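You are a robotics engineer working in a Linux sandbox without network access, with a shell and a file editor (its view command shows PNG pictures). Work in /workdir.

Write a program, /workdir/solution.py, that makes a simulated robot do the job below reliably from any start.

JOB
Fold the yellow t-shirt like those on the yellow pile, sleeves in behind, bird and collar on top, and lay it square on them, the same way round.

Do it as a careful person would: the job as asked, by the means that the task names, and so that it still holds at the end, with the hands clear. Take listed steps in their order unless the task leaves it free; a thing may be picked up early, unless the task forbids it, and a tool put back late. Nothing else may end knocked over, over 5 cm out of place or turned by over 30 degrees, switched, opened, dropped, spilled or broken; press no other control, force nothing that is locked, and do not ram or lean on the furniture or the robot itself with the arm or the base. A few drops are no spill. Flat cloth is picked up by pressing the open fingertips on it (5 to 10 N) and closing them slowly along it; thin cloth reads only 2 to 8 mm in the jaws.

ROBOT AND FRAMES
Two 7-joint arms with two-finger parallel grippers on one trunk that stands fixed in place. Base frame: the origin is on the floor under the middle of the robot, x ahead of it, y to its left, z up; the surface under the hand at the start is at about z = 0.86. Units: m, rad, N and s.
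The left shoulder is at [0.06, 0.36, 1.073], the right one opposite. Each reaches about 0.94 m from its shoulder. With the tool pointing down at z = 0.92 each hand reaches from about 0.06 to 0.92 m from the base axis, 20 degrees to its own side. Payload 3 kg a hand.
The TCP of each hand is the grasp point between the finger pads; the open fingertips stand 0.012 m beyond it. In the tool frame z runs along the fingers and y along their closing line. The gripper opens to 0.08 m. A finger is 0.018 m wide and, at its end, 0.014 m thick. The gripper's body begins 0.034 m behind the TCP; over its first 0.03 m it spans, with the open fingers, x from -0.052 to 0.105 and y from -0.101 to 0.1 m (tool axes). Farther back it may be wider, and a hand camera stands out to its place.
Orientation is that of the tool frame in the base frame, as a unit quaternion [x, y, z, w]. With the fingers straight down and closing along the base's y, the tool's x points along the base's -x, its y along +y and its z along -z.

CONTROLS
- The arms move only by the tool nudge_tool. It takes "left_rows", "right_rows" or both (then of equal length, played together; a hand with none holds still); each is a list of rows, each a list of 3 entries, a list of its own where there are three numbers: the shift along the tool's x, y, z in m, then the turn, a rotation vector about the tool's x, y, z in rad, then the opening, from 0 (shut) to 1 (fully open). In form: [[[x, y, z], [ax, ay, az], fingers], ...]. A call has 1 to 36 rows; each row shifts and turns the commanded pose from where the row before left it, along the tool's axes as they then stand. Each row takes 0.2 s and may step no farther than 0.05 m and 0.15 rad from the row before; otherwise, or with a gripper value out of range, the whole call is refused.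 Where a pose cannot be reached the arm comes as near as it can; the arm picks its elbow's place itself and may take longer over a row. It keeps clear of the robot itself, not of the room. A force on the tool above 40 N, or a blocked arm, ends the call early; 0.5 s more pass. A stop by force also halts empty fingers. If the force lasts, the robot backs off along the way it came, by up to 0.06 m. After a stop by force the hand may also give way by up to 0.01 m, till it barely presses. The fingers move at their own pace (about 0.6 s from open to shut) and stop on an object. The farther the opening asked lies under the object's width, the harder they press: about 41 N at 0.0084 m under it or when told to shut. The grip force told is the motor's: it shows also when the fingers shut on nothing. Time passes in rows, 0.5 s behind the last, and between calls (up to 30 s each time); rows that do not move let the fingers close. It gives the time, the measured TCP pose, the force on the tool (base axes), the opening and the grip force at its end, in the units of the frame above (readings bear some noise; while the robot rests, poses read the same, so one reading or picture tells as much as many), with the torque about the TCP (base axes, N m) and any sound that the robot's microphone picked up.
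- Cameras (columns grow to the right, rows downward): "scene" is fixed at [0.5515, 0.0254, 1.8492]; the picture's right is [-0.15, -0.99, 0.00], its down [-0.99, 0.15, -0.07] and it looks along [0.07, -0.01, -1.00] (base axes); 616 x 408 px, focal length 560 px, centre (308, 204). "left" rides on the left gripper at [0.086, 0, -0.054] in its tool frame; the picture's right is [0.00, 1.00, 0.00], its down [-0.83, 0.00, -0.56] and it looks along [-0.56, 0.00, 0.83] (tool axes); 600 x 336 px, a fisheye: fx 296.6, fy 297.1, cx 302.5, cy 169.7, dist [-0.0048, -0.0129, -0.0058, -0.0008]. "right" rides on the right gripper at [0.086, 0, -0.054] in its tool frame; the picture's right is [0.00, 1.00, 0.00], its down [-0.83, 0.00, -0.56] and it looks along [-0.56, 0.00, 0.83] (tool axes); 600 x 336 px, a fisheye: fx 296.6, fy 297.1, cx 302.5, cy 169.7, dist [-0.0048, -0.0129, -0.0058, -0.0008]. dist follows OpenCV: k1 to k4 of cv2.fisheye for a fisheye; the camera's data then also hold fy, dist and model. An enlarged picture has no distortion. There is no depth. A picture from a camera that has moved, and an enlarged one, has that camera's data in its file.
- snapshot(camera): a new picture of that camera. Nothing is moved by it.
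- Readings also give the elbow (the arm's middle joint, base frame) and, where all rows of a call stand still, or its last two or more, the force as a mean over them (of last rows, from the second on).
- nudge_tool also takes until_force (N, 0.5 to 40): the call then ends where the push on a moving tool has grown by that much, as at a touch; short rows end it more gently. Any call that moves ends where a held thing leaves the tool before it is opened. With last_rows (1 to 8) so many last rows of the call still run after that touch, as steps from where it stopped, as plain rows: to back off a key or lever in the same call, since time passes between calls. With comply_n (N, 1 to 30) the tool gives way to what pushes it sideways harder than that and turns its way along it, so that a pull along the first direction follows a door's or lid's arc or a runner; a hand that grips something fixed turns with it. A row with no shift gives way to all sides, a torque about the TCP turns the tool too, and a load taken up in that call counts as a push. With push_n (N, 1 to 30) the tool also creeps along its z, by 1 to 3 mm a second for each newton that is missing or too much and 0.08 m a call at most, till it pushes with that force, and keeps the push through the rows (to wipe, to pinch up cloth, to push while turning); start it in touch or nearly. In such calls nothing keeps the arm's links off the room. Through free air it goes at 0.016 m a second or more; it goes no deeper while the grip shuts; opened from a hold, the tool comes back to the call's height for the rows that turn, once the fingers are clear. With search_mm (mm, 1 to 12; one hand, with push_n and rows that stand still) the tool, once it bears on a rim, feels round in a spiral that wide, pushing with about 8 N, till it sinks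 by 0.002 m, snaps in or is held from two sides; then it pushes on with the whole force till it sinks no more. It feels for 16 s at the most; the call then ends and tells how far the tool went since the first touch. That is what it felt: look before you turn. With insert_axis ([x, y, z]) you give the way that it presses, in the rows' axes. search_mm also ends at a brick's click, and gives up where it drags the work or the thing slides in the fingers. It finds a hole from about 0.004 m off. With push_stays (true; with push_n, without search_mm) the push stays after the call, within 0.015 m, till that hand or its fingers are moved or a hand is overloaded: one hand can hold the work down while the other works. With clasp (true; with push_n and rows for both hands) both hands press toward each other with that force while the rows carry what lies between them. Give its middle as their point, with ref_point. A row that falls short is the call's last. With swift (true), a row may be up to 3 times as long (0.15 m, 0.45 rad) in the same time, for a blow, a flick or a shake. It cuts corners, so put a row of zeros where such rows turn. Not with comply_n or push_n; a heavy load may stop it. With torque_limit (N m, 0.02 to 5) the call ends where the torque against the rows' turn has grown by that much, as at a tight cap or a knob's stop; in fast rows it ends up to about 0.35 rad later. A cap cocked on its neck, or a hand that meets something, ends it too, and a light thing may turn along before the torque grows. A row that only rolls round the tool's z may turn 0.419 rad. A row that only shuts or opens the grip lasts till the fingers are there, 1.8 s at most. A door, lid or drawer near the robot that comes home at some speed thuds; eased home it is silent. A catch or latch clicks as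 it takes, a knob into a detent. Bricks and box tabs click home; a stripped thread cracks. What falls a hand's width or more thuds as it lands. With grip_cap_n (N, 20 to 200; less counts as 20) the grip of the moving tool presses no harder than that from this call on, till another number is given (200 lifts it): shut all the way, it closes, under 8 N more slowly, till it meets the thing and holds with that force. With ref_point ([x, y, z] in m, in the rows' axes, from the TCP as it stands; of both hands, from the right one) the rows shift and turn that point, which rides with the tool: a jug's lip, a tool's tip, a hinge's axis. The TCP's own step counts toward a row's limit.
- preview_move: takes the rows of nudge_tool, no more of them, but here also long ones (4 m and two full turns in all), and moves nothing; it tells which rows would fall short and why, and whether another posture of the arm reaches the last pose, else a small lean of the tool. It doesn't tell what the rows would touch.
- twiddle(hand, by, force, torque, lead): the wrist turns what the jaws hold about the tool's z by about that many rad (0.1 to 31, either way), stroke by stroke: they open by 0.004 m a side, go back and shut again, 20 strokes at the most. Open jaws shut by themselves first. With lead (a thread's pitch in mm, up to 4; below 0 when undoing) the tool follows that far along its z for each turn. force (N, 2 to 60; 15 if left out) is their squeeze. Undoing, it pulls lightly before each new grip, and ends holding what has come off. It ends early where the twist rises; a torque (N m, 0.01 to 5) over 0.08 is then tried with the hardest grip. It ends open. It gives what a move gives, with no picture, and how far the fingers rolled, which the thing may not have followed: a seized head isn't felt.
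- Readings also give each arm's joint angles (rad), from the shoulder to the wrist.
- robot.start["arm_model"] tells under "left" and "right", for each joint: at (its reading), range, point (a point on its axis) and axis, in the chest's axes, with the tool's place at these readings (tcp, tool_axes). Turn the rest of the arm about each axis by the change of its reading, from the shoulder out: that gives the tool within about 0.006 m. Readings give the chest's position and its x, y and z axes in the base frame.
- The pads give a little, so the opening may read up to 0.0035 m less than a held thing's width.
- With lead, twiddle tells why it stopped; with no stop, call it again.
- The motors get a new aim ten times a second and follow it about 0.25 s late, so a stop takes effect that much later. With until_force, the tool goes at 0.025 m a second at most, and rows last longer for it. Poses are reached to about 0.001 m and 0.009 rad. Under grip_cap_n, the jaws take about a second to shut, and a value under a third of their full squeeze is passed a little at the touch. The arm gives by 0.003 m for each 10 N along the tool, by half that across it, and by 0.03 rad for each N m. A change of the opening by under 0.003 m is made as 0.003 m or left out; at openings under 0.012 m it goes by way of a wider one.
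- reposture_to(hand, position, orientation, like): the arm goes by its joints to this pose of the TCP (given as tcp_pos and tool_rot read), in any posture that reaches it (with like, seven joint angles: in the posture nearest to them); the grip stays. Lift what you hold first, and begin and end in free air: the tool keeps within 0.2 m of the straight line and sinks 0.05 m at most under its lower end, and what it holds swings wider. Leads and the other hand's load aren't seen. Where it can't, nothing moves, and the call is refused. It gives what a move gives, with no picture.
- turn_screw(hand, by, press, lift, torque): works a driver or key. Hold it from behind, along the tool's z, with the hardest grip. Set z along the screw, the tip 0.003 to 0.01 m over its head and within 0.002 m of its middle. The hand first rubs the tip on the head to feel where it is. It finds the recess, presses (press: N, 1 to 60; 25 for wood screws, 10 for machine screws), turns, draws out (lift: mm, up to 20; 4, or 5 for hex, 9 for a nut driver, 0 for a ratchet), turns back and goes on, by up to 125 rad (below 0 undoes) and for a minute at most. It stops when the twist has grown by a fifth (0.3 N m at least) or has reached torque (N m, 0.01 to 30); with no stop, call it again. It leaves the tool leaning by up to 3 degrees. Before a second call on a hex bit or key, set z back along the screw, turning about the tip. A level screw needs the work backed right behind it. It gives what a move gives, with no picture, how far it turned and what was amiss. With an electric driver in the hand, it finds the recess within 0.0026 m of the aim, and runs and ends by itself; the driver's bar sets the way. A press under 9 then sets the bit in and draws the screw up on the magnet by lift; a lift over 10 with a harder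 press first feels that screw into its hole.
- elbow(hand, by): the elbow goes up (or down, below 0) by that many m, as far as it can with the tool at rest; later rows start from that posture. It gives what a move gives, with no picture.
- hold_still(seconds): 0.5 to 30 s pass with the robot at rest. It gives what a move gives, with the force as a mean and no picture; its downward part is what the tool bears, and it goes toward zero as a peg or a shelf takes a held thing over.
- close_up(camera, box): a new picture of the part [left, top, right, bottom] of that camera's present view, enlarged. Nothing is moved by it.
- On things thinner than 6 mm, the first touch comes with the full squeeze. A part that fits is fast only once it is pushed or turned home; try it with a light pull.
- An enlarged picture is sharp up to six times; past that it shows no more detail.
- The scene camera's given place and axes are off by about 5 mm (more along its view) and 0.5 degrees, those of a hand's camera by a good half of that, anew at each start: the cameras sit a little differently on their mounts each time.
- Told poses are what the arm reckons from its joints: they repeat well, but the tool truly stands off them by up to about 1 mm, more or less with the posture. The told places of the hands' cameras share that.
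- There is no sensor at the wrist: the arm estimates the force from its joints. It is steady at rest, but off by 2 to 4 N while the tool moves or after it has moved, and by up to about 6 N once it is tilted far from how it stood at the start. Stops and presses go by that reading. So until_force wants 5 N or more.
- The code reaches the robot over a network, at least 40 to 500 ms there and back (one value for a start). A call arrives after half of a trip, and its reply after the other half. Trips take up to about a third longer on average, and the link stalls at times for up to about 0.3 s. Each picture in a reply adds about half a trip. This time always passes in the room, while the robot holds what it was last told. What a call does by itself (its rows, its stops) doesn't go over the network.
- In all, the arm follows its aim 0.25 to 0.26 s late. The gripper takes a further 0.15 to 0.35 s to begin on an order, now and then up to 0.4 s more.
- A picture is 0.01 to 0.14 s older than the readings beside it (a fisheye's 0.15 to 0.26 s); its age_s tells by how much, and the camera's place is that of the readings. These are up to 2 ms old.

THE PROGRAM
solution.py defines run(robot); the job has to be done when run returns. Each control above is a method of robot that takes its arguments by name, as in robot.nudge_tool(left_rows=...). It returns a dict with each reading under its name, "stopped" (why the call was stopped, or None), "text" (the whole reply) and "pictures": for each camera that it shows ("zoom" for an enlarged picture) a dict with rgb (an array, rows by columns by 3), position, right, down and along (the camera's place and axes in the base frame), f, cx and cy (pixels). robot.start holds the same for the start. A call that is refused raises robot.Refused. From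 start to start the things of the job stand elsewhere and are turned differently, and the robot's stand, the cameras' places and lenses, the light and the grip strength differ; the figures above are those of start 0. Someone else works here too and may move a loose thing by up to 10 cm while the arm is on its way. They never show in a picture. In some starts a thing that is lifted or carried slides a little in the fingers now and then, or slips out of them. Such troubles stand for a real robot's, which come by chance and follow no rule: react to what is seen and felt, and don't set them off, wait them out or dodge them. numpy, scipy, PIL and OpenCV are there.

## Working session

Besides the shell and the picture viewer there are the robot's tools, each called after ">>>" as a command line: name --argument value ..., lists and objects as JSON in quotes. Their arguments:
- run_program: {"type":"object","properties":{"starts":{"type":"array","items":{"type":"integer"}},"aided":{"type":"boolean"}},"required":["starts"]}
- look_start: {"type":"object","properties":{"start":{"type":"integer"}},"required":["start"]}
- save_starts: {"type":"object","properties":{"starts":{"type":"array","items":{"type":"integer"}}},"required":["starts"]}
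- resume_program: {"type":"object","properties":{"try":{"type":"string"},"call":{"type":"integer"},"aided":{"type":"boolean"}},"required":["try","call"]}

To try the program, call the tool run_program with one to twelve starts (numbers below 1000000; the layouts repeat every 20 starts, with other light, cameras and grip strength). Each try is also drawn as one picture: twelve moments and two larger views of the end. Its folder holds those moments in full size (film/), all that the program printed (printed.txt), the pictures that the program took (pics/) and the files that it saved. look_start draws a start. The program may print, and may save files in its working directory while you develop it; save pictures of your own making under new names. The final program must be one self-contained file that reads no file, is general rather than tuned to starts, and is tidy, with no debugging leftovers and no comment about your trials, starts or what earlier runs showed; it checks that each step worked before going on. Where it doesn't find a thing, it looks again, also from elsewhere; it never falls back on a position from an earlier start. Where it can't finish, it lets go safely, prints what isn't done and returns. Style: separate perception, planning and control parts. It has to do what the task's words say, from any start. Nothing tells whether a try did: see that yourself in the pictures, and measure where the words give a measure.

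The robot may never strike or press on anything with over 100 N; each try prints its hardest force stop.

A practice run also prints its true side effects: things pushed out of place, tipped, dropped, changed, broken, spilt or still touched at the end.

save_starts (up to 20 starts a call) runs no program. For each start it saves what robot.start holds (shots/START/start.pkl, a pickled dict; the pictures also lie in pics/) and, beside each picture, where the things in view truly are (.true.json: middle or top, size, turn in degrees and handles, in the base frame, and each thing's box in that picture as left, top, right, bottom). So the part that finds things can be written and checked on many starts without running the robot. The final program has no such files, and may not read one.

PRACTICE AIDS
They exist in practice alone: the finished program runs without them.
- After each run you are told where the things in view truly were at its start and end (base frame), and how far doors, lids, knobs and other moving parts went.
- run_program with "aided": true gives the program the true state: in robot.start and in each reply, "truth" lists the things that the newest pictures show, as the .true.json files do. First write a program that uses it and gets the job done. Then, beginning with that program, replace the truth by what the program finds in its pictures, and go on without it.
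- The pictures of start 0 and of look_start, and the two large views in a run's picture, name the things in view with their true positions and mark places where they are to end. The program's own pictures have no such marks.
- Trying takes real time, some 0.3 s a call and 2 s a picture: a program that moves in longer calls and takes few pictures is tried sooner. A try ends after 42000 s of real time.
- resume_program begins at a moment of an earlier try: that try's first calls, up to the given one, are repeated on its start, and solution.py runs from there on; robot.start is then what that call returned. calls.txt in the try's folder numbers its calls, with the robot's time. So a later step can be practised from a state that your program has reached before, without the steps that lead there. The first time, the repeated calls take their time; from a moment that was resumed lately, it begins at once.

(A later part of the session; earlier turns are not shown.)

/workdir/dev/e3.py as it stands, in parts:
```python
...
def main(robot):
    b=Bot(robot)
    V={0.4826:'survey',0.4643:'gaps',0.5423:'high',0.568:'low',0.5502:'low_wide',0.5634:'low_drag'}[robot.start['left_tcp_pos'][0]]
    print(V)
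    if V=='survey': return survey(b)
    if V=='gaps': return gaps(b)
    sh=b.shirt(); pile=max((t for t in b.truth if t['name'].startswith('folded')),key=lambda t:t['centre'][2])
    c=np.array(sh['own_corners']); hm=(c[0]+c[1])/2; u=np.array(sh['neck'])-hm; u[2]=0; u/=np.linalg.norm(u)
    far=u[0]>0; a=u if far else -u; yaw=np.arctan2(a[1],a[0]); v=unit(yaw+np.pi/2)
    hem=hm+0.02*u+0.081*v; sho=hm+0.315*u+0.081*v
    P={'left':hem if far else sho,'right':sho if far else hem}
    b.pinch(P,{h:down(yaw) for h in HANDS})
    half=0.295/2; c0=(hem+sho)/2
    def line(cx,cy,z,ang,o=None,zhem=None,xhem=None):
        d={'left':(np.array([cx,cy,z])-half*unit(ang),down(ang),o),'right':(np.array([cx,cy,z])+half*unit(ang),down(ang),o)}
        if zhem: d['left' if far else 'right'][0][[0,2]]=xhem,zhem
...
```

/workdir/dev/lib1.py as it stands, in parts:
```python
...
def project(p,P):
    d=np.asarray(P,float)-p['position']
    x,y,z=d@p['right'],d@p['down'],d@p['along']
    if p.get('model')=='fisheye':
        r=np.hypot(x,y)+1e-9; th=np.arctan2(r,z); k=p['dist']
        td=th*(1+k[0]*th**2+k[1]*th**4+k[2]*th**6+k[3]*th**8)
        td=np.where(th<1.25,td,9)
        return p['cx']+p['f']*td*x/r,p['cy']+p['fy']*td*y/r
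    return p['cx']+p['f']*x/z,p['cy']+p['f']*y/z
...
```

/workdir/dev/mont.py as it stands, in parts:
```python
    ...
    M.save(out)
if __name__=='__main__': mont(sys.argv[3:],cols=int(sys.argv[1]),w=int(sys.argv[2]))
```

View /tmp/m.png

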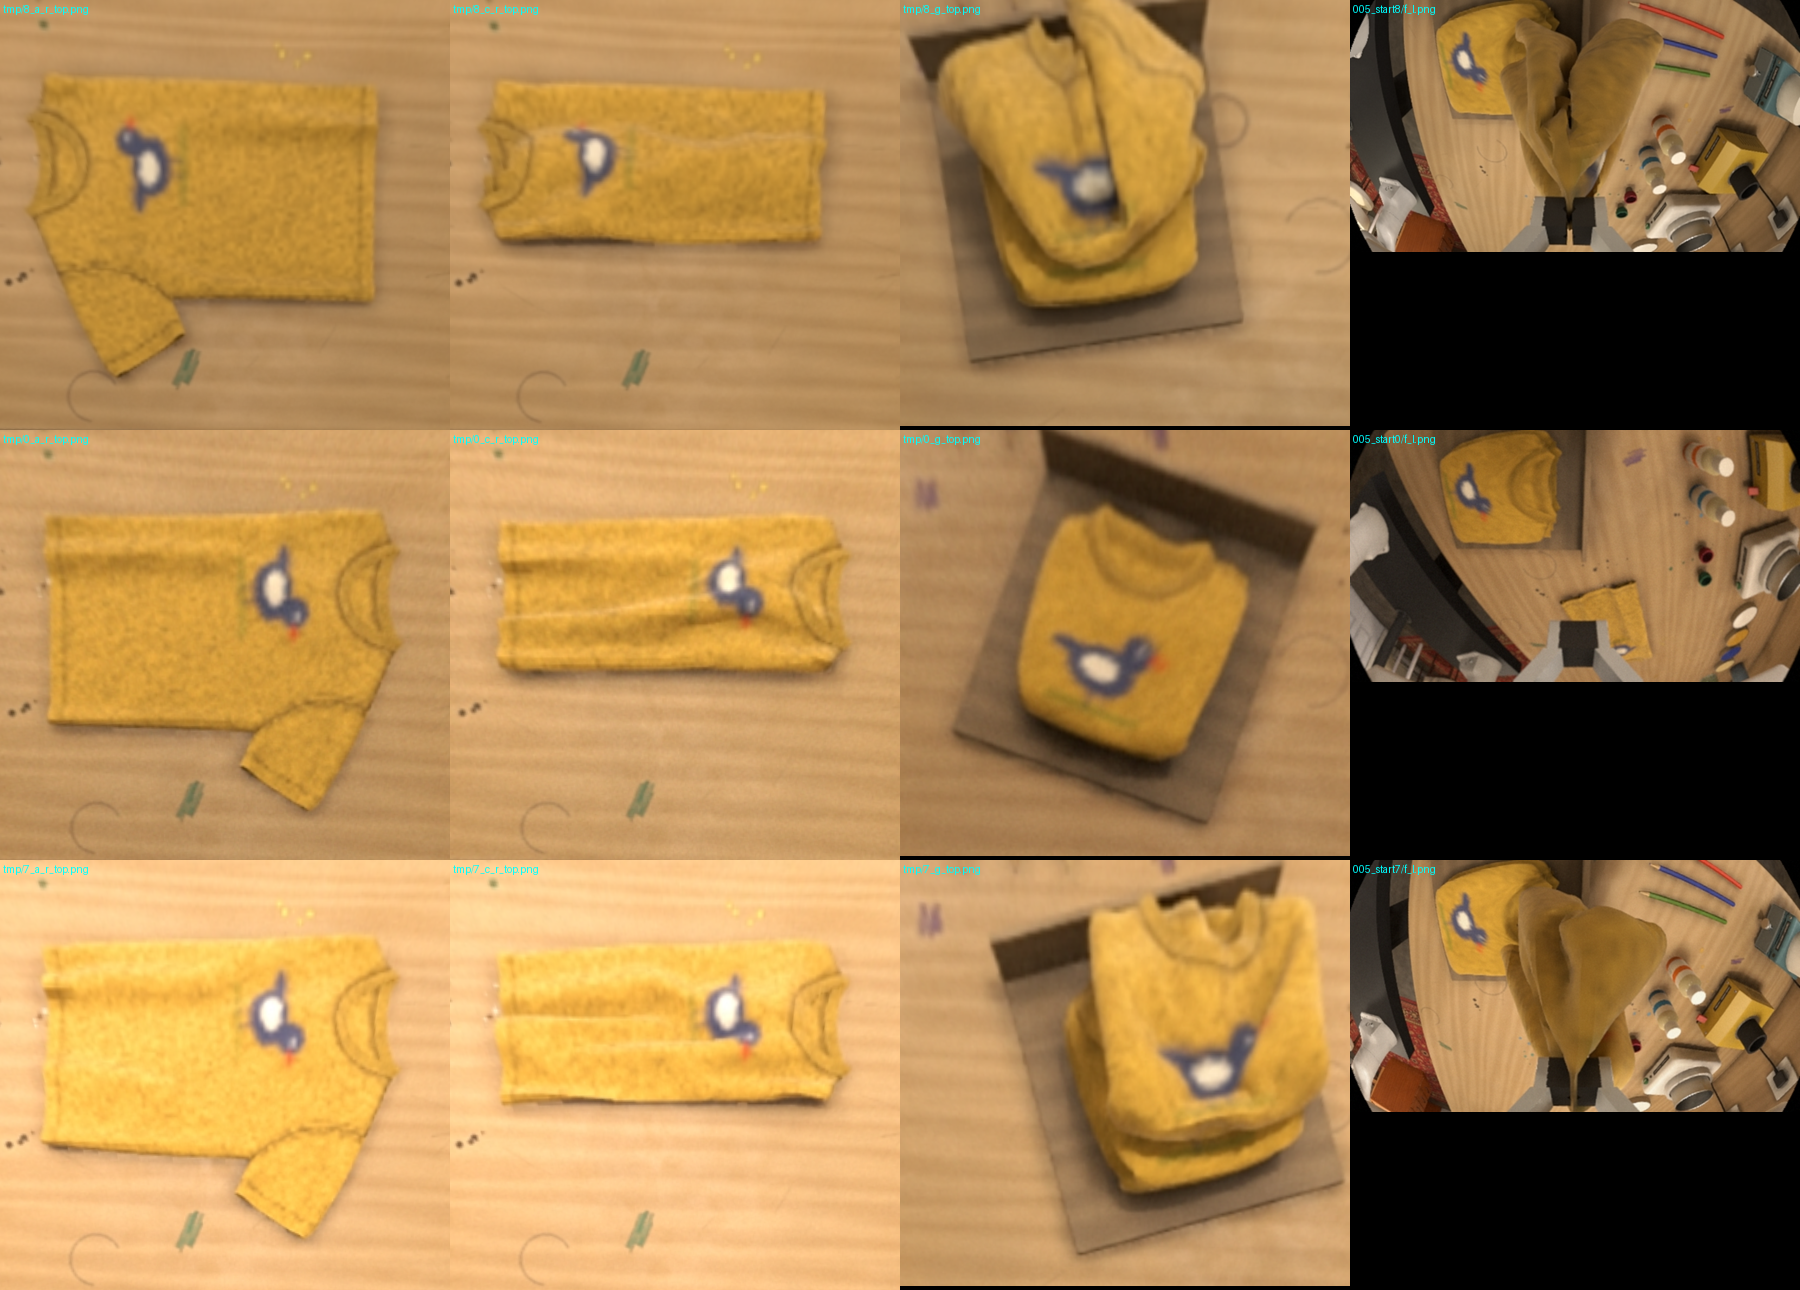

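```bash
cd /workdir; cat > dev/col.py <<'EOF'
import pickle,json,sys,numpy as np,cv2
sys.path.insert(0,'dev')
from lib1 import *
for i in range(20):
    s=pickle.load(open(f'shots/{i}/start.pkl','rb'))
    t=json.load(open(f'shots/{i}/pics/000_right.true.json'))['things']
    sh=[x for x in t if x['name']=='yellow t-shirt'][0]; c=np.array(sh['centre']); u=np.array(sh['neck'])-c; u/=np.linalg.norm(u)
    out=[]
    for cam in ('right','left','scene'):
        p=s['pictures'][cam]
        im=cv2.GaussianBlur(p['rgb'].astype('f4'),(0,0),2)
        for P in (c-0.05*u+[0,0.08,0],np.array([0.66,0.075,0.86])):
            a,b=project(p,P)
            if 0<=a<im.shape[1] and 0<=b<im.shape[0]:
                r,g,bl=im[int(b),int(a)]; out.append('%3d %.2f %.2f'%(r,g/r,bl/r))
            else: out.append(' '*13)
    print(i,' | '.join(out))
EOF
python3 dev/col.py
```

```text
0 201 0.73 0.27 | 198 0.77 0.49 | 246 0.73 0.30 | 244 0.77 0.51 | 161 0.72 0.27 | 163 0.78 0.54
1 181 0.77 0.31 | 176 0.81 0.56 | 186 0.75 0.32 | 181 0.79 0.53 | 160 0.76 0.30 | 159 0.81 0.56
2 205 0.78 0.31 | 203 0.82 0.57 | 235 0.76 0.32 | 236 0.80 0.56 | 195 0.76 0.29 | 198 0.80 0.54
3 227 0.78 0.33 | 222 0.82 0.60 | 244 0.78 0.35 | 240 0.82 0.59 | 200 0.76 0.30 | 202 0.80 0.57
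4 167 0.73 0.29 | 163 0.77 0.52 | 175 0.79 0.35 | 182 0.83 0.59 | 150 0.73 0.27 | 164 0.79 0.56
5 205 0.77 0.29 | 195 0.82 0.56 | 226 0.75 0.31 | 224 0.78 0.53 | 150 0.74 0.28 | 151 0.79 0.53
6 208 0.79 0.33 | 193 0.82 0.58 | 251 0.86 0.46 | 246 0.88 0.66 | 219 0.77 0.32 | 204 0.81 0.58
7 254 0.86 0.37 | 254 0.89 0.63 | 254 0.84 0.43 | 254 0.85 0.61 | 182 0.73 0.27 | 177 0.76 0.51
8 213 0.74 0.29 | 206 0.78 0.52 | 254 0.82 0.38 | 253 0.80 0.56 | 215 0.77 0.31 | 210 0.82 0.57
9 211 0.76 0.31 | 209 0.81 0.57 | 219 0.74 0.33 | 218 0.77 0.54 | 185 0.76 0.31 | 194 0.82 0.59
10 244 0.73 0.28 | 244 0.76 0.51 | 164 0.76 0.32 | 167 0.80 0.56 | 221 0.76 0.29 | 224 0.81 0.57
11 181 0.77 0.30 | 176 0.81 0.53 | 193 0.81 0.35 | 193 0.85 0.59 | 175 0.79 0.32 | 180 0.84 0.59
12 233 0.76 0.33 | 225 0.80 0.58 | 227 0.78 0.37 | 220 0.81 0.61 | 205 0.76 0.32 | 194 0.81 0.60
13 203 0.72 0.27 | 195 0.75 0.47 | 239 0.79 0.35 | 237 0.83 0.58 | 185 0.72 0.26 | 176 0.77 0.50
14 200 0.73 0.27 | 199 0.77 0.50 | 178 0.76 0.32 | 172 0.79 0.52 | 185 0.76 0.29 | 175 0.80 0.55
15 198 0.84 0.34 | 195 0.88 0.62 | 234 0.78 0.33 | 225 0.81 0.55 | 202 0.75 0.29 | 196 0.80 0.53
16 204 0.78 0.32 | 203 0.81 0.59 | 228 0.80 0.37 | 230 0.85 0.63 | 203 0.75 0.31 | 207 0.80 0.60
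17 209 0.79 0.32 | 203 0.83 0.58 | 247 0.79 0.36 | 242 0.82 0.58 | 228 0.77 0.30 | 216 0.82 0.55
18 206 0.78 0.32 | 196 0.82 0.56 | 251 0.78 0.37 | 235 0.79 0.55 | 200 0.74 0.29 | 200 0.79 0.57
19 251 0.74 0.28 | 243 0.76 0.51 | 238 0.76 0.34 | 235 0.79 0.56 | 202 0.75 0.29 | 198 0.79 0.54
```

```bash
cd /workdir; cat > dev/main.py <<'EOF'
"""Fold the flat t-shirt like those on the pile and lay it on them."""
from dataclasses import dataclass, replace

import cv2
import numpy as np
from scipy import ndimage, optimize
from scipy.spatial import cKDTree
from scipy.spatial.transform import Rotation

HANDS = ("left", "right")
UP = np.array([0.0, 0.0, 1.0])
TABLE_Z = 0.86
TIP = 0.012                 # fingertips beyond the TCP
JAW = 0.08                  # full opening
SHOULDER = {"left": np.array([0.06, 0.36, 1.073]), "right": np.array([0.06, -0.36, 1.073])}


class Trouble(Exception):
    """A step did not work."""


def unit(angle):
    return np.array([np.cos(angle), np.sin(angle)])


def heading(vector):
    return float(np.arctan2(vector[1], vector[0]))


def wrap(angle):
    return (angle + np.pi) % (2 * np.pi) - np.pi


@dataclass(frozen=True)
class Frame:
    """A frame on the table: s runs along `angle`, t to the left of it."""
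    origin: np.ndarray
    angle: float

    @property
    def axes(self):
        return np.array([unit(self.angle), unit(self.angle + np.pi / 2)])

    def world(self, st):
        return self.origin + np.asarray(st) @ self.axes

    def local(self, xy):
        return (np.asarray(xy) - self.origin) @ self.axes.T

    def moved(self, s, t, turn=0.0):
        return Frame(self.world([s, t]), self.angle + turn)


# ---------------------------------------------------------------- perception

CELL = 0.001
MAP_X = np.arange(0.28, 1.0, CELL)
MAP_Y = np.arange(-0.75, 0.75, CELL)


def project(picture, points):
    """Pixel columns and rows of base-frame points; far outside the picture where out of view."""
    ray = np.asarray(points, float) - picture["position"]
    x, y, z = (ray @ np.asarray(picture[axis]) for axis in ("right", "down", "along"))
    radius = np.hypot(x, y) + 1e-9
    angle = np.arctan2(radius, z)
    if picture.get("model") == "fisheye":
        spread = angle * np.polyval([*picture["dist"][::-1], 1.0], angle ** 2)
    else:
        spread = np.tan(angle)
    spread = np.where(angle < 1.0, spread, 10.0) / radius
    return (picture["cx"] + picture["f"] * spread * x,
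            picture["cy"] + picture.get("fy", picture["f"]) * spread * y)


def clear_pixels(picture):
    """The pixels of a picture that the hand's own open fingers leave free."""
    clear = np.ones(picture["rgb"].shape[:2], np.uint8)
    if picture.get("model") == "fisheye":
        centre = np.array([picture["cx"], picture["cy"]])
        finger = np.array([[88, 58], [175, 58], [250, 175], [88, 175]])
        for side in (1, -1):
            cv2.fillPoly(clear, [np.int32(centre + finger * [side, 1])], 0)
    return clear


@dataclass
class Patch:
    """A connected piece of yellow cloth, as seen from above."""
    outline: np.ndarray
    centre: np.ndarray
    area: float
    bird: np.ndarray | None
    bird_area: float
    whole: bool


class TopView:
    """A picture redrawn as a map of the level plane at height z."""

    def __init__(self, picture, z):
        self.picture, self.z = picture, z
        x, y = np.meshgrid(MAP_X, MAP_Y, indexing="ij")
        u, v = (c.astype(np.float32) for c in project(picture, np.stack([x, y, np.full_like(x, z)], -1)))
        self.seen = cv2.remap(clear_pixels(picture), u, v, cv2.INTER_NEAREST) > 0
        smooth = cv2.GaussianBlur(picture["rgb"].astype(np.float32), (0, 0), 0.8) + 1.0
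        self.rgb = cv2.remap(smooth, u, v, cv2.INTER_LINEAR, borderValue=(1, 1, 1))
        red, green, blue = np.moveaxis(self.rgb, -1, 0)
        warm = self.seen & (green > 0.6 * red) & (green < 0.99 * red) & (green > 35)
        paleness = blue / green
        wood = warm & (paleness > 0.55) & (paleness < 0.85)
        limit = (np.median(paleness[wood]) if wood.any() else 0.7) - 0.14
        self.yellow = warm & (paleness < limit)
        self.blue = self.seen & (blue > 0.95 * red) & (blue > green)

    @staticmethod
    def places(cells):
        return np.array([MAP_X[0], MAP_Y[0]]) + CELL * np.asarray(cells, float)

    def patches(self):
        disc = cv2.getStructuringElement(cv2.MORPH_ELLIPSE, (7, 7))
        cloth = cv2.morphologyEx(self.yellow.astype(np.uint8), cv2.MORPH_CLOSE, disc)
        cloth = cv2.morphologyEx(ndimage.binary_fill_holes(cloth).astype(np.uint8), cv2.MORPH_OPEN, disc)
        hidden = ~ndimage.binary_erosion(self.seen, iterations=3)
        count, labels, stats, centres = cv2.connectedComponentsWithStats(cloth)
        found = []
        for label in range(1, count):
            area = stats[label, cv2.CC_STAT_AREA] * CELL ** 2
            if area < 0.008:
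                continue
            mask = labels == label
            contour = max(cv2.findContours(mask.astype(np.uint8), cv2.RETR_EXTERNAL, cv2.CHAIN_APPROX_NONE)[0], key=len)
            blue = np.argwhere(mask & self.blue)
            bird_area = len(blue) * CELL ** 2
            found.append(Patch(self.places(contour[:, 0, ::-1]), self.places(centres[label][::-1]), area,
                               self.places(blue.mean(0)) if bird_area > 2e-4 else None, bird_area,
                               not (mask & hidden).any()))
        return found


def fit_edge(along, across):
    """Robust straight line across = slope * along + offset."""
    start = [0.0, np.median(across)]
    return optimize.least_squares(lambda p: p[0] * along + p[1] - across, start, loss="soft_l1", f_scale=0.002).x


@dataclass
class Pattern:
    """The flat shirt in its own frame: s from the hem to the collar, t from its middle."""
    outline: np.ndarray
    bird: np.ndarray

    @property
    def length(self):
        return self.outline[:, 0].max()

    @property
    def sleeve_reach(self):
        return np.abs(self.outline[:, 1]).max()

    def shoulder(self, t):
        """How far from the hem the top edge is at t."""
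        return self.outline[np.abs(self.outline[:, 1] - t) < 0.003, 0].max()


def measure_flat_shirt(patch):
    """Pattern and frame of a shirt that lies spread out, and how lopsided its outline is."""
    points, tree = patch.outline[::4], cKDTree(patch.outline)

    def mirror_gaps(pose):
        frame = Frame(patch.centre, pose[0]).moved(0, pose[1])
        return tree.query(frame.world(frame.local(points) * [1, -1]))[0]

    guess = heading(patch.bird - patch.centre)
    best = min(guess + np.radians(np.arange(-40, 41)), key=lambda a: mirror_gaps([a, 0]).mean())
    fit = optimize.minimize(lambda p: mirror_gaps(p).mean(), [best, 0], method="Nelder-Mead",
                            options={"initial_simplex": [[best, 0], [best + 0.01, 0], [best, 0.002]], "xatol": 2e-4})
    frame = Frame(patch.centre, fit.x[0]).moved(0, fit.x[1])
    s, t = frame.local(patch.outline).T
    frame = frame.moved(np.median(s[(s < 0) & (np.abs(t) < 0.08)]), 0)
    return Pattern(frame.local(patch.outline), frame.local(patch.bird)), frame, fit.fun


def fit_pattern(points, patch, guess):
    """The frame near `guess` that lays pattern points on the patch's outline, and their gaps."""
    tree = cKDTree(patch.outline)
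    middle = points.mean(0)

    def posed(p):
        return guess.moved(middle[0] + p[0], middle[1] + p[1], p[2]).moved(-middle[0], -middle[1])

    def gaps(p):
        return tree.query(posed(p).world(points))[0]

    fits = [optimize.minimize(lambda p: np.sqrt(gaps(p) ** 2 + 4e-6).mean(), start, method="Nelder-Mead",
                              options={"initial_simplex": start + np.vstack([np.zeros(3), np.diag([0.01, 0.01, 0.05])]),
                                       "xatol": 2e-4, "fatol": 1e-5})
            for start in (np.zeros(3), np.array([0, 0, 0.2]), np.array([0, 0, -0.2]))]
    best = min(fits, key=lambda fit: fit.fun).x
    return posed(best), gaps(best)


@dataclass
class Slab:
    """A roughly rectangular patch: frame in its middle with s toward the collar, and its size."""
    frame: Frame
    length: float
    width: float


def measure_slab(patch, angle):
    """The rectangle of a patch whose s axis is near `angle`."""
    turn = np.radians(cv2.minAreaRect(np.float32(patch.outline * 1000))[2])
    frame = Frame(patch.centre, angle + wrap(4 * (turn - angle)) / 4)
    for _ in range(2):
        s, t = frame.local(patch.outline).T
        middle = (s > 0.7 * s.min()) & (s < 0.7 * s.max())
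        left, right = (fit_edge(s[middle & (side * t > 0)], t[middle & (side * t > 0)]) for side in (1, -1))
        frame = frame.moved(0, (left[1] + right[1]) / 2, (left[0] + right[0]) / 2)
    width = left[1] - right[1]
    s, t = frame.local(patch.outline).T
    low = np.median(s[(s < 0) & (np.abs(t) < 0.35 * width)])
    high = np.percentile(s[(s > 0) & (np.abs(t) < 0.45 * width)], 90)
    return Slab(frame.moved((low + high) / 2, 0), high - low, width)


def triangulate(sightings):
    """The point nearest to the rays through (view, map place) pairs."""
    matrix, vector = np.zeros((3, 3)), np.zeros(3)
    for view, place in sightings:
        eye = np.asarray(view.picture["position"])
        ray = np.append(place, view.z) - eye
        normal = np.eye(3) - np.outer(ray, ray) / (ray @ ray)
        matrix += normal
        vector += normal @ eye
    return np.linalg.solve(matrix, vector)


# ------------------------------------------------------------------ planning

def tool_down(yaw):
    """Fingers straight down; at yaw 0 the camera is on the robot's side of the hand."""
    return Rotation.from_euler("z", yaw) * Rotation.from_quat([0, 1, 0, 0])


def tilted(rotation, toward, angle):
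    """The tool with its wrist leaning by `angle` toward the heading `toward`."""
    return Rotation.from_rotvec(angle * np.append(unit(toward + np.pi / 2), 0)) * rotation


def stretch(hand, position, rotation):
    """Least distance from the shoulder to the wrist's centre at this pose."""
    axis = rotation.apply(UP)
    to_shoulder = SHOULDER[hand] - (position - 0.207 * axis)
    axial = to_shoulder @ axis
    return np.hypot(axial, np.linalg.norm(to_shoulder - axial * axis) - 0.088)


def eased(hand, position, rotation):
    """The tool leaning toward its shoulder as little as the arm's reach needs."""
    toward = heading(SHOULDER[hand] - position)
    for angle in np.arange(0, 0.8, 0.01):
        leaning = tilted(rotation, toward, angle)
        if stretch(hand, position, leaning) < 0.708:
            break
    return leaning


@dataclass(frozen=True)
class Hold:
    """Both hands on one crease. The jaws close across it and the cameras are on the outside."""
    centre: np.ndarray
    angle: float            # heading from the left hand to the right
    span: float
    z: float                # of the fingertips
    lean: float = 0.0       # wrists apart
    pitch: float = 0.0      # wrists toward the right of the crease's heading

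    @classmethod
    def between(cls, left, right, z, **rest):
        return cls((left + right) / 2, heading(right - left), float(np.linalg.norm(right - left)), z, **rest)

    def pose(self, hand):
        outward = self.angle + (np.pi if hand == "left" else 0)
        rotation = tilted(tool_down(outward - np.pi), outward, self.lean)
        rotation = tilted(rotation, self.angle - np.pi / 2, self.pitch)
        tip = np.append(self.centre + self.span / 2 * unit(outward), self.z)
        rotation = eased(hand, tip + TIP * UP, rotation)
        return tip - TIP * rotation.apply(UP), rotation

    def at(self, across=0.0, **changes):
        """The hold moved toward the right of the crease's heading."""
        return replace(self, centre=self.centre + across * unit(self.angle - np.pi / 2), **changes)

    def blend(self, other, share):
        return Hold(*((1 - share) * getattr(self, name) + share * getattr(other, name)
                      for name in self.__dataclass_fields__))


SIDE_PINCH = 0.032          # jaw opening before a pinch of the flat shirt
STRIP_PINCH = 0.05          # and of the strip with its sides folded under
INSET = 0.02                # of a pinch from the cloth's edge


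def side_crease(pattern, frame, t, z):
    """The hold on the lengthwise crease at t."""
    ends = [frame.world([INSET, t]), frame.world([pattern.shoulder(t) - INSET, t])]
    ends.sort(key=lambda point: point @ unit(np.radians(-55)))
    return Hold.between(*ends, z)


def first_fold_path(start, collar_away, hang, table):
    """Lift the shirt clear by the crease, turn it, and drape it over its own flap."""
    if collar_away:
        end = replace(start, centre=np.array([0.688, -0.085]), angle=np.radians(-50))
    else:
        end = replace(start, centre=np.array([0.668, -0.165]), angle=np.radians(-120))
    top = end.at(hang + 0.06, z=table + hang + 0.03)
    lift = [start.at(0.03, z=table + 0.17),
            replace(start.blend(top, 0.25), z=table + hang + 0.015), top]
    drape = [end.at(hang + 0.015, z=table + hang), end.at(0.035, z=table + 0.033), end.at(z=table + 0.012)]
    return lift, drape


def second_fold_path(start, gap, hang, table):
    """Raise the crease over the first fold, `gap` to its left, till the sleeve hangs free; then drape it back."""
    high = table + hang + 0.012
    lift = [start.at(0.05 - gap, z=high), start.at(0.035 - gap, z=high)]
    drape = [start.at(-0.03, z=table + 0.033), start.at(-0.008, z=table + 0.013)]
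    return lift, drape


def waist_crease(strip, s, z):
    """The hold across the strip at s from its middle."""
    half = strip.width / 2 - 0.022
    return Hold.between(strip.frame.world([s, half]), strip.frame.world([s, -half]), z, lean=0.22)


def pile_path(start, pile, top, hang):
    """Carry the halved strip over the pile's collar end and drape it toward the other."""
    end = replace(start, centre=pile.frame.world([-pile.length / 2 + 0.018, 0]),
                  angle=start.angle + wrap(pile.frame.angle - np.pi / 2 - start.angle), pitch=0.45)
    over = end.at(-hang + 0.01, z=top + hang + 0.02)
    lift = [replace(start.blend(over, 0.05), z=start.z + hang), replace(start.blend(over, 0.2), z=over.z), over]
    drape = [end.at(-hang + 0.015, z=top + hang - 0.005), end.at(-0.025, z=top + 0.04), end.at(z=top + 0.02)]
    return lift, drape


def look_pose(camera_at, tilt):
    """The pose that puts the hand's camera at a place, the fingers tilted back to face it downward."""
    rotation = tilted(tool_down(0), 0, tilt)
    return np.asarray(camera_at) - rotation.apply([0.086, 0, -0.054]), rotation


# ------------------------------------------------------------------- control

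class Arms:
    """Moves the hands along base-frame poses."""

    def __init__(self, robot):
        self.robot, self.reading = robot, robot.start
        self.opening = {hand: 0.0 if robot.start[f"{hand}_grip_force"] > 10 else min(1.0, self.width(hand) / JAW)
                        for hand in HANDS}

    def pose(self, hand):
        return np.array(self.reading[f"{hand}_tcp_pos"]), Rotation.from_quat(self.reading[f"{hand}_tool_rot"])

    def width(self, hand):
        return self.reading[f"{hand}_gripper_width"]

    def picture(self, camera):
        return self.robot.snapshot(camera=camera)["pictures"][camera]

    def rows(self, hand, track):
        position, rotation = self.pose(hand)
        rows = []
        for next_position, next_rotation in track:
            rows.append([rotation.inv().apply(next_position - position).tolist(),
                         (rotation.inv() * next_rotation).as_rotvec().tolist(), self.opening[hand]])
            position, rotation = next_position, next_rotation
        return rows

    def play(self, tracks):
        """One row for each pose of the hands' tracks."""
        rows = {hand: self.rows(hand, track) for hand, track in tracks.items()}
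        count = len(next(iter(rows.values())))
        for first in range(0, count, 36):
            self.reading = self.robot.nudge_tool(**{f"{hand}_rows": r[first:first + 36] for hand, r in rows.items()})
            if self.reading["stopped"]:
                raise Trouble(self.reading["stopped"])
        for hand, track in tracks.items():
            if np.linalg.norm(self.pose(hand)[0] - track[-1][0]) > 0.012:
                raise Trouble(f"the {hand} hand fell short")

    @staticmethod
    def sampled(poses_at, step, turn):
        """Tracks along poses_at(0..1) in steps no longer than given."""
        count = 1
        while True:
            poses = [poses_at(share) for share in np.linspace(0, 1, count + 1)]
            worst = max(max(np.linalg.norm(b[hand][0] - a[hand][0]) / step, (a[hand][1].inv() * b[hand][1]).magnitude() / turn)
                        for a, b in zip(poses, poses[1:]) for hand in a)
            if worst <= 1:
                return {hand: [pose[hand] for pose in poses[1:]] for hand in poses[0]}
            count = int(np.ceil(count * worst))

    def move(self, goals, step=0.045):
        """Straight to the goal poses; the hands roll the way that keeps their wrists in range."""
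        starts = {hand: self.pose(hand) for hand in goals}

        def split(hand, rotation):
            ahead = -rotation.apply([1, 0, 0])
            middle = np.radians(-70 if hand == "left" else 70)
            yaw = middle + wrap(heading(ahead) - middle)
            return np.append((rotation * tool_down(yaw).inv()).as_rotvec(), yaw)

        def poses_at(share):
            poses = {}
            for hand, (position, rotation) in goals.items():
                turn = (1 - share) * split(hand, starts[hand][1]) + share * split(hand, rotation)
                poses[hand] = ((1 - share) * starts[hand][0] + share * position,
                               Rotation.from_rotvec(turn[:3]) * tool_down(turn[3]))
            return poses

        self.play(self.sampled(poses_at, step, 0.14))

    def follow(self, holds, step):
        """Both hands from the first hold, where they are, through the others."""
        tracks = {hand: [] for hand in HANDS}
        for start, end in zip(holds, holds[1:]):
            leg = self.sampled(lambda share: {hand: start.blend(end, share).pose(hand) for hand in HANDS}, step, 0.11)
            for hand in HANDS:
                tracks[hand] += leg[hand]
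        self.play(tracks)

    def work_fingers(self, hands, openings, **options):
        rows = [[[0, 0, 0], [0, 0, 0], float(opening)] for opening in openings]
        self.reading = self.robot.nudge_tool(**{f"{hand}_rows": rows for hand in hands}, **options)
        self.opening.update({hand: float(openings[-1]) for hand in hands})


class Folder:
    """The job, step by step."""

    def __init__(self, robot):
        self.arms = Arms(robot)
        self.table = TABLE_Z

    def rise(self):
        self.arms.move({hand: (np.append(self.arms.pose(hand)[0][:2], max(self.arms.pose(hand)[0][2], self.table + 0.13)),
                               self.arms.pose(hand)[1]) for hand in HANDS})

    def overview(self, shirt_y):
        self.arms.opening = {hand: 1.0 for hand in HANDS}
        self.arms.move({"left": look_pose([0.50, 0.30, 1.25], 0.25), "right": look_pose([0.47, shirt_y, 1.35], 0.16)})
        return TopView(self.arms.picture("right"), self.table + 0.005)

    def shirt_patch(self, y):
        return max(self.overview(y).patches(), key=lambda patch: patch.area - abs(patch.centre[1] - y))

    def find_pile(self):
        first = TopView(self.arms.picture("left"), self.table + 0.04)
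        patch = min((p for p in first.patches() if p.bird is not None and p.whole), key=lambda p: p.area)
        sightings = [(first, patch.bird)]
        for offset in ([-0.06, 0.15], [-0.01, 0.0]):
            self.arms.move({"left": look_pose([*(patch.centre + offset), self.table + 0.32], 0.42)})
            view = TopView(self.arms.picture("left"), first.z)
            sightings.append((view, min(view.patches(), key=lambda p: np.linalg.norm(p.centre - patch.centre)).bird))
        top = triangulate(sightings)[2]
        patch = min(TopView(view.picture, top - 0.012).patches(), key=lambda p: np.linalg.norm(p.centre - patch.centre))
        return measure_slab(patch, heading(patch.centre - patch.bird)), top

    def pinch(self, hold, opening):
        arms = self.arms
        arms.opening = {hand: opening / JAW for hand in HANDS}
        hover = hold.at(z=hold.z + 0.08)
        if hold.span < 0.2:
            wide = replace(hover, span=0.3, z=hover.z + 0.03)
            arms.move({hand: wide.pose(hand) for hand in HANDS})
            arms.follow([wide, hover], 0.04)
        elif abs(hold.angle) < 0.6:
            aside = hover.pose("left")
            arms.move({"left": (aside[0] + [0, 0.16, 0], aside[1]), "right": hover.pose("right")})
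            arms.reading = arms.robot.elbow(hand="right", by=-0.07)
            arms.move({"left": aside})
        else:
            arms.move({hand: hover.pose(hand) for hand in HANDS})
        arms.follow([hover, hold.at(z=hold.z + 0.008)], 0.03)
        arms.work_fingers(HANDS, [opening / JAW] * 8, push_n=8)
        arms.work_fingers(HANDS, np.linspace(opening / JAW, 0, 6), push_n=8)
        raised = hold.at(z=hold.z + 0.04)
        arms.move({hand: raised.pose(hand) for hand in HANDS}, 0.015)
        self.check_grip()
        return raised

    def check_grip(self):
        for hand in HANDS:
            if self.arms.width(hand) < 0.0008:
                raise Trouble(f"the {hand} hand holds nothing")

    def lay(self, raised, lift, drape, step, opening, outward):
        arms = self.arms
        arms.follow([raised, *lift], step)
        self.check_grip()
        self.peek()
        arms.follow([lift[-1], *drape], min(step, 0.025))
        self.check_grip()
        self.peek()
        end = drape[-1]
        arms.work_fingers(HANDS, [opening / JAW])
        arms.follow([end, end.at(outward, z=end.z + 0.025), end.at(outward, z=end.z + 0.11, span=max(end.span, 0.25))], 0.025)

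    def peek(self):
        pass

    def run(self):
        patch = self.shirt_patch(-0.18)
        pattern, frame, lopsided = measure_flat_shirt(patch)
        pile, top = self.find_pile()
        note("shirt", frame, lopsided, pattern.length, pattern.sleeve_reach, pattern.bird, "pile", pile, top)
        away = abs(wrap(frame.angle)) < np.pi / 2
        side = 1 if away else -1
        half = 0.085

        hold = side_crease(pattern, frame, side * half, self.table + 0.003)
        raised = self.pinch(hold, SIDE_PINCH)
        lift, drape = first_fold_path(raised, away, half + pattern.sleeve_reach - SIDE_PINCH / 2, self.table)
        self.lay(raised, lift, drape, 0.035, SIDE_PINCH, -0.015)
        end = drape[-1]
        guess = Frame(end.at(-SIDE_PINCH / 2).centre, end.angle + (0 if away else np.pi)).moved(-INSET - end.span / 2, -side * half)

        patch = self.shirt_patch(-0.14)
        frame, gaps = fit_pattern(pattern.outline[side * pattern.outline[:, 1] < half - 0.02][::4], patch, guess)
        s, t = frame.local(patch.outline).T
        on_fold = (side * t > 0) & (s > 0.03) & (s < pattern.shoulder(half) - 0.03)
        note("fold 1", guess, frame, gaps.mean(), gaps.max(), fit_edge(s[on_fold], side * t[on_fold]))
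        hold = side_crease(pattern, frame, -side * half, self.table + 0.003)
        raised = self.pinch(hold, SIDE_PINCH)
        lift, drape = second_fold_path(raised, 2 * half - 0.003, pattern.sleeve_reach - half - SIDE_PINCH / 2 + 0.008, self.table)
        self.lay(raised, lift, drape, 0.02, SIDE_PINCH, 0.015)

        patch = self.shirt_patch(-0.14)
        strip = measure_slab(patch, frame.angle)
        note("strip", strip, strip.frame.local(patch.bird))
        hold = waist_crease(strip, -0.006, self.table + 0.008)
        raised = self.pinch(hold, STRIP_PINCH)
        lift, drape = pile_path(raised, pile, top, strip.length / 2 + 0.006 - STRIP_PINCH / 2)
        self.lay(raised, lift, drape, 0.025, STRIP_PINCH, 0.025)

        self.overview(-0.18)
        for offset in ([-0.06, 0.15], [-0.01, 0.0]):
            self.arms.move({"left": look_pose([*(pile.frame.origin + offset), self.table + 0.32], 0.42)})
            view = TopView(self.arms.picture("left"), top + 0.015)
        patch = min(view.patches(), key=lambda p: np.linalg.norm(p.centre - pile.frame.origin))
        note("end", measure_slab(patch, pile.frame.angle), pile.frame.local(patch.bird))


def note(*things):
    pass


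def run(robot):
    try:
        Folder(robot).run()
    except Trouble as trouble:
        print("Not done:", trouble)
EOF
cat > dev/wrap.py <<'EOF'


# ======== development wrapper
import time as _time, traceback as _tb
_log = None
def note(*things):
    with np.printoptions(precision=3, suppress=True, legacy='1.25'):
        import re
        print('##', re.sub(r'(\d\.\d{3})\d+', r'\1', ' '.join(str(t) for t in things)), file=_log, flush=True)
class _Proxy:
    def __init__(s, r): s._r = r; s.start = r.start; s.Refused = r.Refused; s.t0 = _time.time(); s.n = 0
    def __getattr__(s, name):
        f = getattr(s._r, name)
        def g(**kw):
            l = f(**kw); s.n += 1
            extra = {k: (len(v) if k.endswith('rows') else v) for k, v in kw.items() if k != 'right_rows' or 'left_rows' not in kw}
            line = '%d %s %s real=%.0f' % (s.n, name, extra, _time.time() - s.t0)
            if 'left_tcp_pos' in l and name not in ('snapshot', 'close_up'):
                line += ' t=%.1f ' % l['t'] + ' '.join('%s %s Fz%.1f w%.4f' % (h[0], np.round(l[h + '_tcp_pos'], 4).tolist(), l[h + '_wrist_force'][2], l[h + '_gripper_width']) for h in HANDS)
            print(line, file=_log)
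            for ln in l['text'].split('\n'):
                if not ln.startswith(('t:', 'left_', 'right_', 'chest', 'left joints allow', 'right joints allow', 'pictures')) and name not in ('snapshot', 'close_up'): print('    NOTE', ln[:300], file=_log)
            if 'left_joint angles' in l and name not in ('snapshot', 'close_up'): print('    Q', l['left_joint angles'], l['right_joint angles'], file=_log)
            if l.get('truth'):
                for t in l['truth']:
                    if t['name'] == 'yellow t-shirt' and name == 'snapshot': print('    TRUTH', {k: t[k] for k in ('corners', 'own_corners', 'neck', 'top_z', 'centre')}, file=_log)
            _log.flush()
            return l
        return g
def _peek(self):
    for h in HANDS: self.arms.picture(h)
if hasattr(Folder, 'peek'): Folder.peek = _peek
_real_run = run
def run(robot):
    global _log
    _log = open('log.txt', 'w')
    try: _real_run(_Proxy(robot))
    except Exception:
        _tb.print_exc(file=_log); print(_tb.format_exc()[-300:])
    _log.close()
EOF
cat > dev/t1.py <<'EOF'
import sys,json,pickle,time; sys.path.insert(0,'dev')
from main import *
from PIL import Image
def load(path):
    p=json.load(open(path+'.json')); p={k:(np.array(v) if isinstance(v,list) else v) for k,v in p.items()}; p['rgb']=np.array(Image.open(path+'.png').convert('RGB')); return p
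if __name__=='__main__':
  for i in range(20):
    s=pickle.load(open(f'shots/{i}/start.pkl','rb'))
    T=json.load(open(f'shots/{i}/pics/000_right.true.json'))['things']; sh=T[0]; c=np.array(sh['own_corners'])[:,:2]; hm=(c[0]+c[1])/2
    pl=json.load(open(f'shots/{i}/pics/000_left.true.json'))['things']; pl=[x for x in pl if x['name'].startswith('folded')][0]
    t0=time.time(); out=''
    for cam in ('right','scene'):
        for p in TopView(s['pictures'][cam],0.863).patches():
            if p.whole and p.area>0.07:
                pat,fr,lop=measure_flat_shirt(p); out+=' %s err %s %.1f lop %.4f L %.3f S %.3f sh %.3f A %.3f'%(cam,np.round(fr.origin-hm,3),np.degrees(wrap(fr.angle-heading(np.array(sh['neck'][:2])-hm))),lop,pat.length,pat.sleeve_reach,pat.shoulder(0.085),p.area)
    for p in TopView(s['pictures']['left'],0.896).patches():
        if p.whole and p.area<0.05 and p.bird is not None:
            sl=measure_slab(p,heading(p.centre-p.bird)); out+=' pile %s %.1f %.3f %.3f'%(np.round(sl.frame.origin-pl['centre'][:2],3),np.degrees(sl.frame.angle)-pl['yaw']-90,sl.length,sl.width)
    print(i,out,'%.1fs'%(time.time()-t0))
EOF
python3 dev/t1.py
```

```text
0  scene err [ 0.008 -0.012] 10.9 lop 0.0140 L 0.361 S 0.201 sh 0.336 A 0.092 pile [-0.002  0.004] 0.6 0.173 0.157 0.5s
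1  pile [-0.007 -0.003] -0.4 0.172 0.151 0.3s
2  right err [ 0.002 -0.002] 0.2 lop 0.0006 L 0.352 S 0.213 sh 0.331 A 0.102 scene err [0.004 0.008] -0.2 lop 0.0006 L 0.357 S 0.217 sh 0.338 A 0.105 0.4s
3  right err [ 0.003 -0.003] -0.2 lop 0.0006 L 0.346 S 0.212 sh 0.324 A 0.099 scene err [ 0.001 -0.007] 0.2 lop 0.0006 L 0.358 S 0.218 sh 0.338 A 0.105 pile [-0.001 -0.   ] -1.2 0.174 0.151 0.4sTraceback (most recent call last):
  File "/workdir/dev/t1.py", line 15, in <module>
    pat,fr,lop=measure_flat_shirt(p); out+=' %s err %s %.1f lop %.4f L %.3f S %.3f sh %.3f A %.3f'%(cam,np.round(fr.origin-hm,3),np.degrees(wrap(fr.angle-heading(np.array(sh['neck'][:2])-hm))),lop,pat.length,pat.sleeve_reach,pat.shoulder(0.085),p.area)
               ~~~~~~~~~~~~~~~~~~^^^
  File "/workdir/dev/main.py", line 174, in measure_flat_shirt
    guess = heading(patch.bird - patch.centre)
                    ~~~~~~~~~~~^~~~~~~~~~~~~~
TypeError: unsupported operand type(s) for -: 'NoneType' and 'float'
```

```bash
cd /workdir; sed -i 's/if p.whole and p.area>0.07:/if p.whole and p.area>0.07 and p.bird is not None:/' dev/t1.py; python3 dev/t1.py | tail -16 | cut -c1-215
cat > dev/fake.py <<'EOF'
"""Kinematic dry run of the plans: reach, heights."""
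import sys; sys.path.insert(0,'dev')
from main import *
import json
for i in (1,5,8,10,17):
    T=json.load(open(f'shots/{i}/pics/000_left.true.json'))['things']; pl=[x for x in T if x['name'].startswith('folded')][0]
    pile=Slab(Frame(np.array(pl['centre'][:2]),np.radians(pl['yaw']+90)),0.178,0.163)
    for ang,c in ((-50,[0.635,-0.13]),(60,[0.61,-0.13])):
        h=waist_crease(Slab(Frame(np.array(c),np.radians(ang)),0.355,0.163),0,0.868)
        l,d=pile_path(h,pile,0.908,0.158)
        print(i,ang,[tuple(int(np.degrees(np.arccos(-x.pose(k)[1].apply(UP)[2]))) for k in HANDS) for x in [h]+l+d])
EOF
python3 dev/fake.py
```

```text
4  pile [-0.003  0.001] 0.5 0.171 0.155 0.4s
5  pile [-0.004  0.001] 0.6 0.173 0.165 0.5s
6  pile [-0.    -0.002] -0.4 0.173 0.157 0.4s
7  right err [-0.004 -0.003] 0.2 lop 0.0007 L 0.352 S 0.213 sh 0.330 A 0.102 pile [-0.001 -0.001] 0.8 0.174 0.165 0.4s
8  scene err [-0.002  0.003] 0.1 lop 0.0005 L 0.354 S 0.215 sh 0.333 A 0.103 pile [ 0.    -0.001] -0.1 0.174 0.161 0.4s
9  scene err [0.037 0.009] -0.2 lop 0.0123 L 0.312 S 0.215 sh 0.291 A 0.081 0.5s
10  scene err [ 0.078 -0.013] 0.4 lop 0.0095 L 0.269 S 0.217 sh 0.248 A 0.092 0.4s
11  0.4s
12  right err [-0.003  0.002] -0.0 lop 0.0006 L 0.352 S 0.214 sh 0.331 A 0.102 scene err [ 0.001 -0.001] 0.0 lop 0.0006 L 0.362 S 0.220 sh 0.341 A 0.107 pile [-0.002  0.002] -0.2 0.175 0.158 0.5s
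13  scene err [0.001 0.   ] -0.1 lop 0.0046 L 0.348 S 0.215 sh 0.327 A 0.098 pile [-0.005 -0.002] -0.6 0.173 0.154 0.4s
14  pile [-0.004  0.   ] -0.7 0.172 0.156 0.4s
15  scene err [-0.     0.001] 0.0 lop 0.0007 L 0.355 S 0.214 sh 0.335 A 0.103 pile [-0.001  0.002] 0.4 0.171 0.159 0.4s
16  0.3s
17  pile [-0.001  0.001] -0.0 0.173 0.155 0.4s
18  pile [-0.003 -0.003] -0.7 0.178 0.158 0.4s
19  right err [ 0.001 -0.001] -0.1 lop 0.0005 L 0.347 S 0.211 sh 0.326 A 0.100 scene err [-0.003  0.003] 0.2 lop 0.0006 L 0.357 S 0.216 sh 0.336 A 0.104 pile [-0.003  0.003] -0.3 0.176 0.158 0.5s
1 -50 [(12, 12), (12, 12), (13, 13), (28, 36), (28, 33), (28, 28), (28, 28)]
1 60 [(12, 12), (12, 12), (13, 13), (28, 36), (28, 33), (28, 28), (28, 28)]
5 -50 [(12, 12), (12, 12), (13, 13), (28, 28), (28, 28), (28, 28), (28, 28)]
5 60 [(12, 12), (12, 12), (13, 13), (28, 28), (28, 28), (28, 28), (28, 28)]
8 -50 [(12, 12), (12, 12), (13, 13), (28, 37), (28, 34), (28, 28), (28, 28)]
8 60 [(12, 12), (12, 12), (13, 13), (28, 37), (28, 34), (28, 28), (28, 28)]
10 -50 [(12, 12), (12, 12), (13, 13), (28, 28), (28, 28), (28, 28), (28, 28)]
10 60 [(12, 12), (12, 12), (13, 13), (28, 28), (28, 28), (28, 28), (28, 28)]
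17 -50 [(12, 12), (12, 12), (13, 13), (28, 30), (28, 28), (28, 28), (28, 28)]
17 60 [(12, 12), (12, 12), (13, 13), (28, 30), (28, 28), (28, 28), (28, 28)]
```

```bash
cd /workdir; cat dev/main.py dev/wrap.py > solution.py; python3 -c "import solution"
```

```text
(no output)
```

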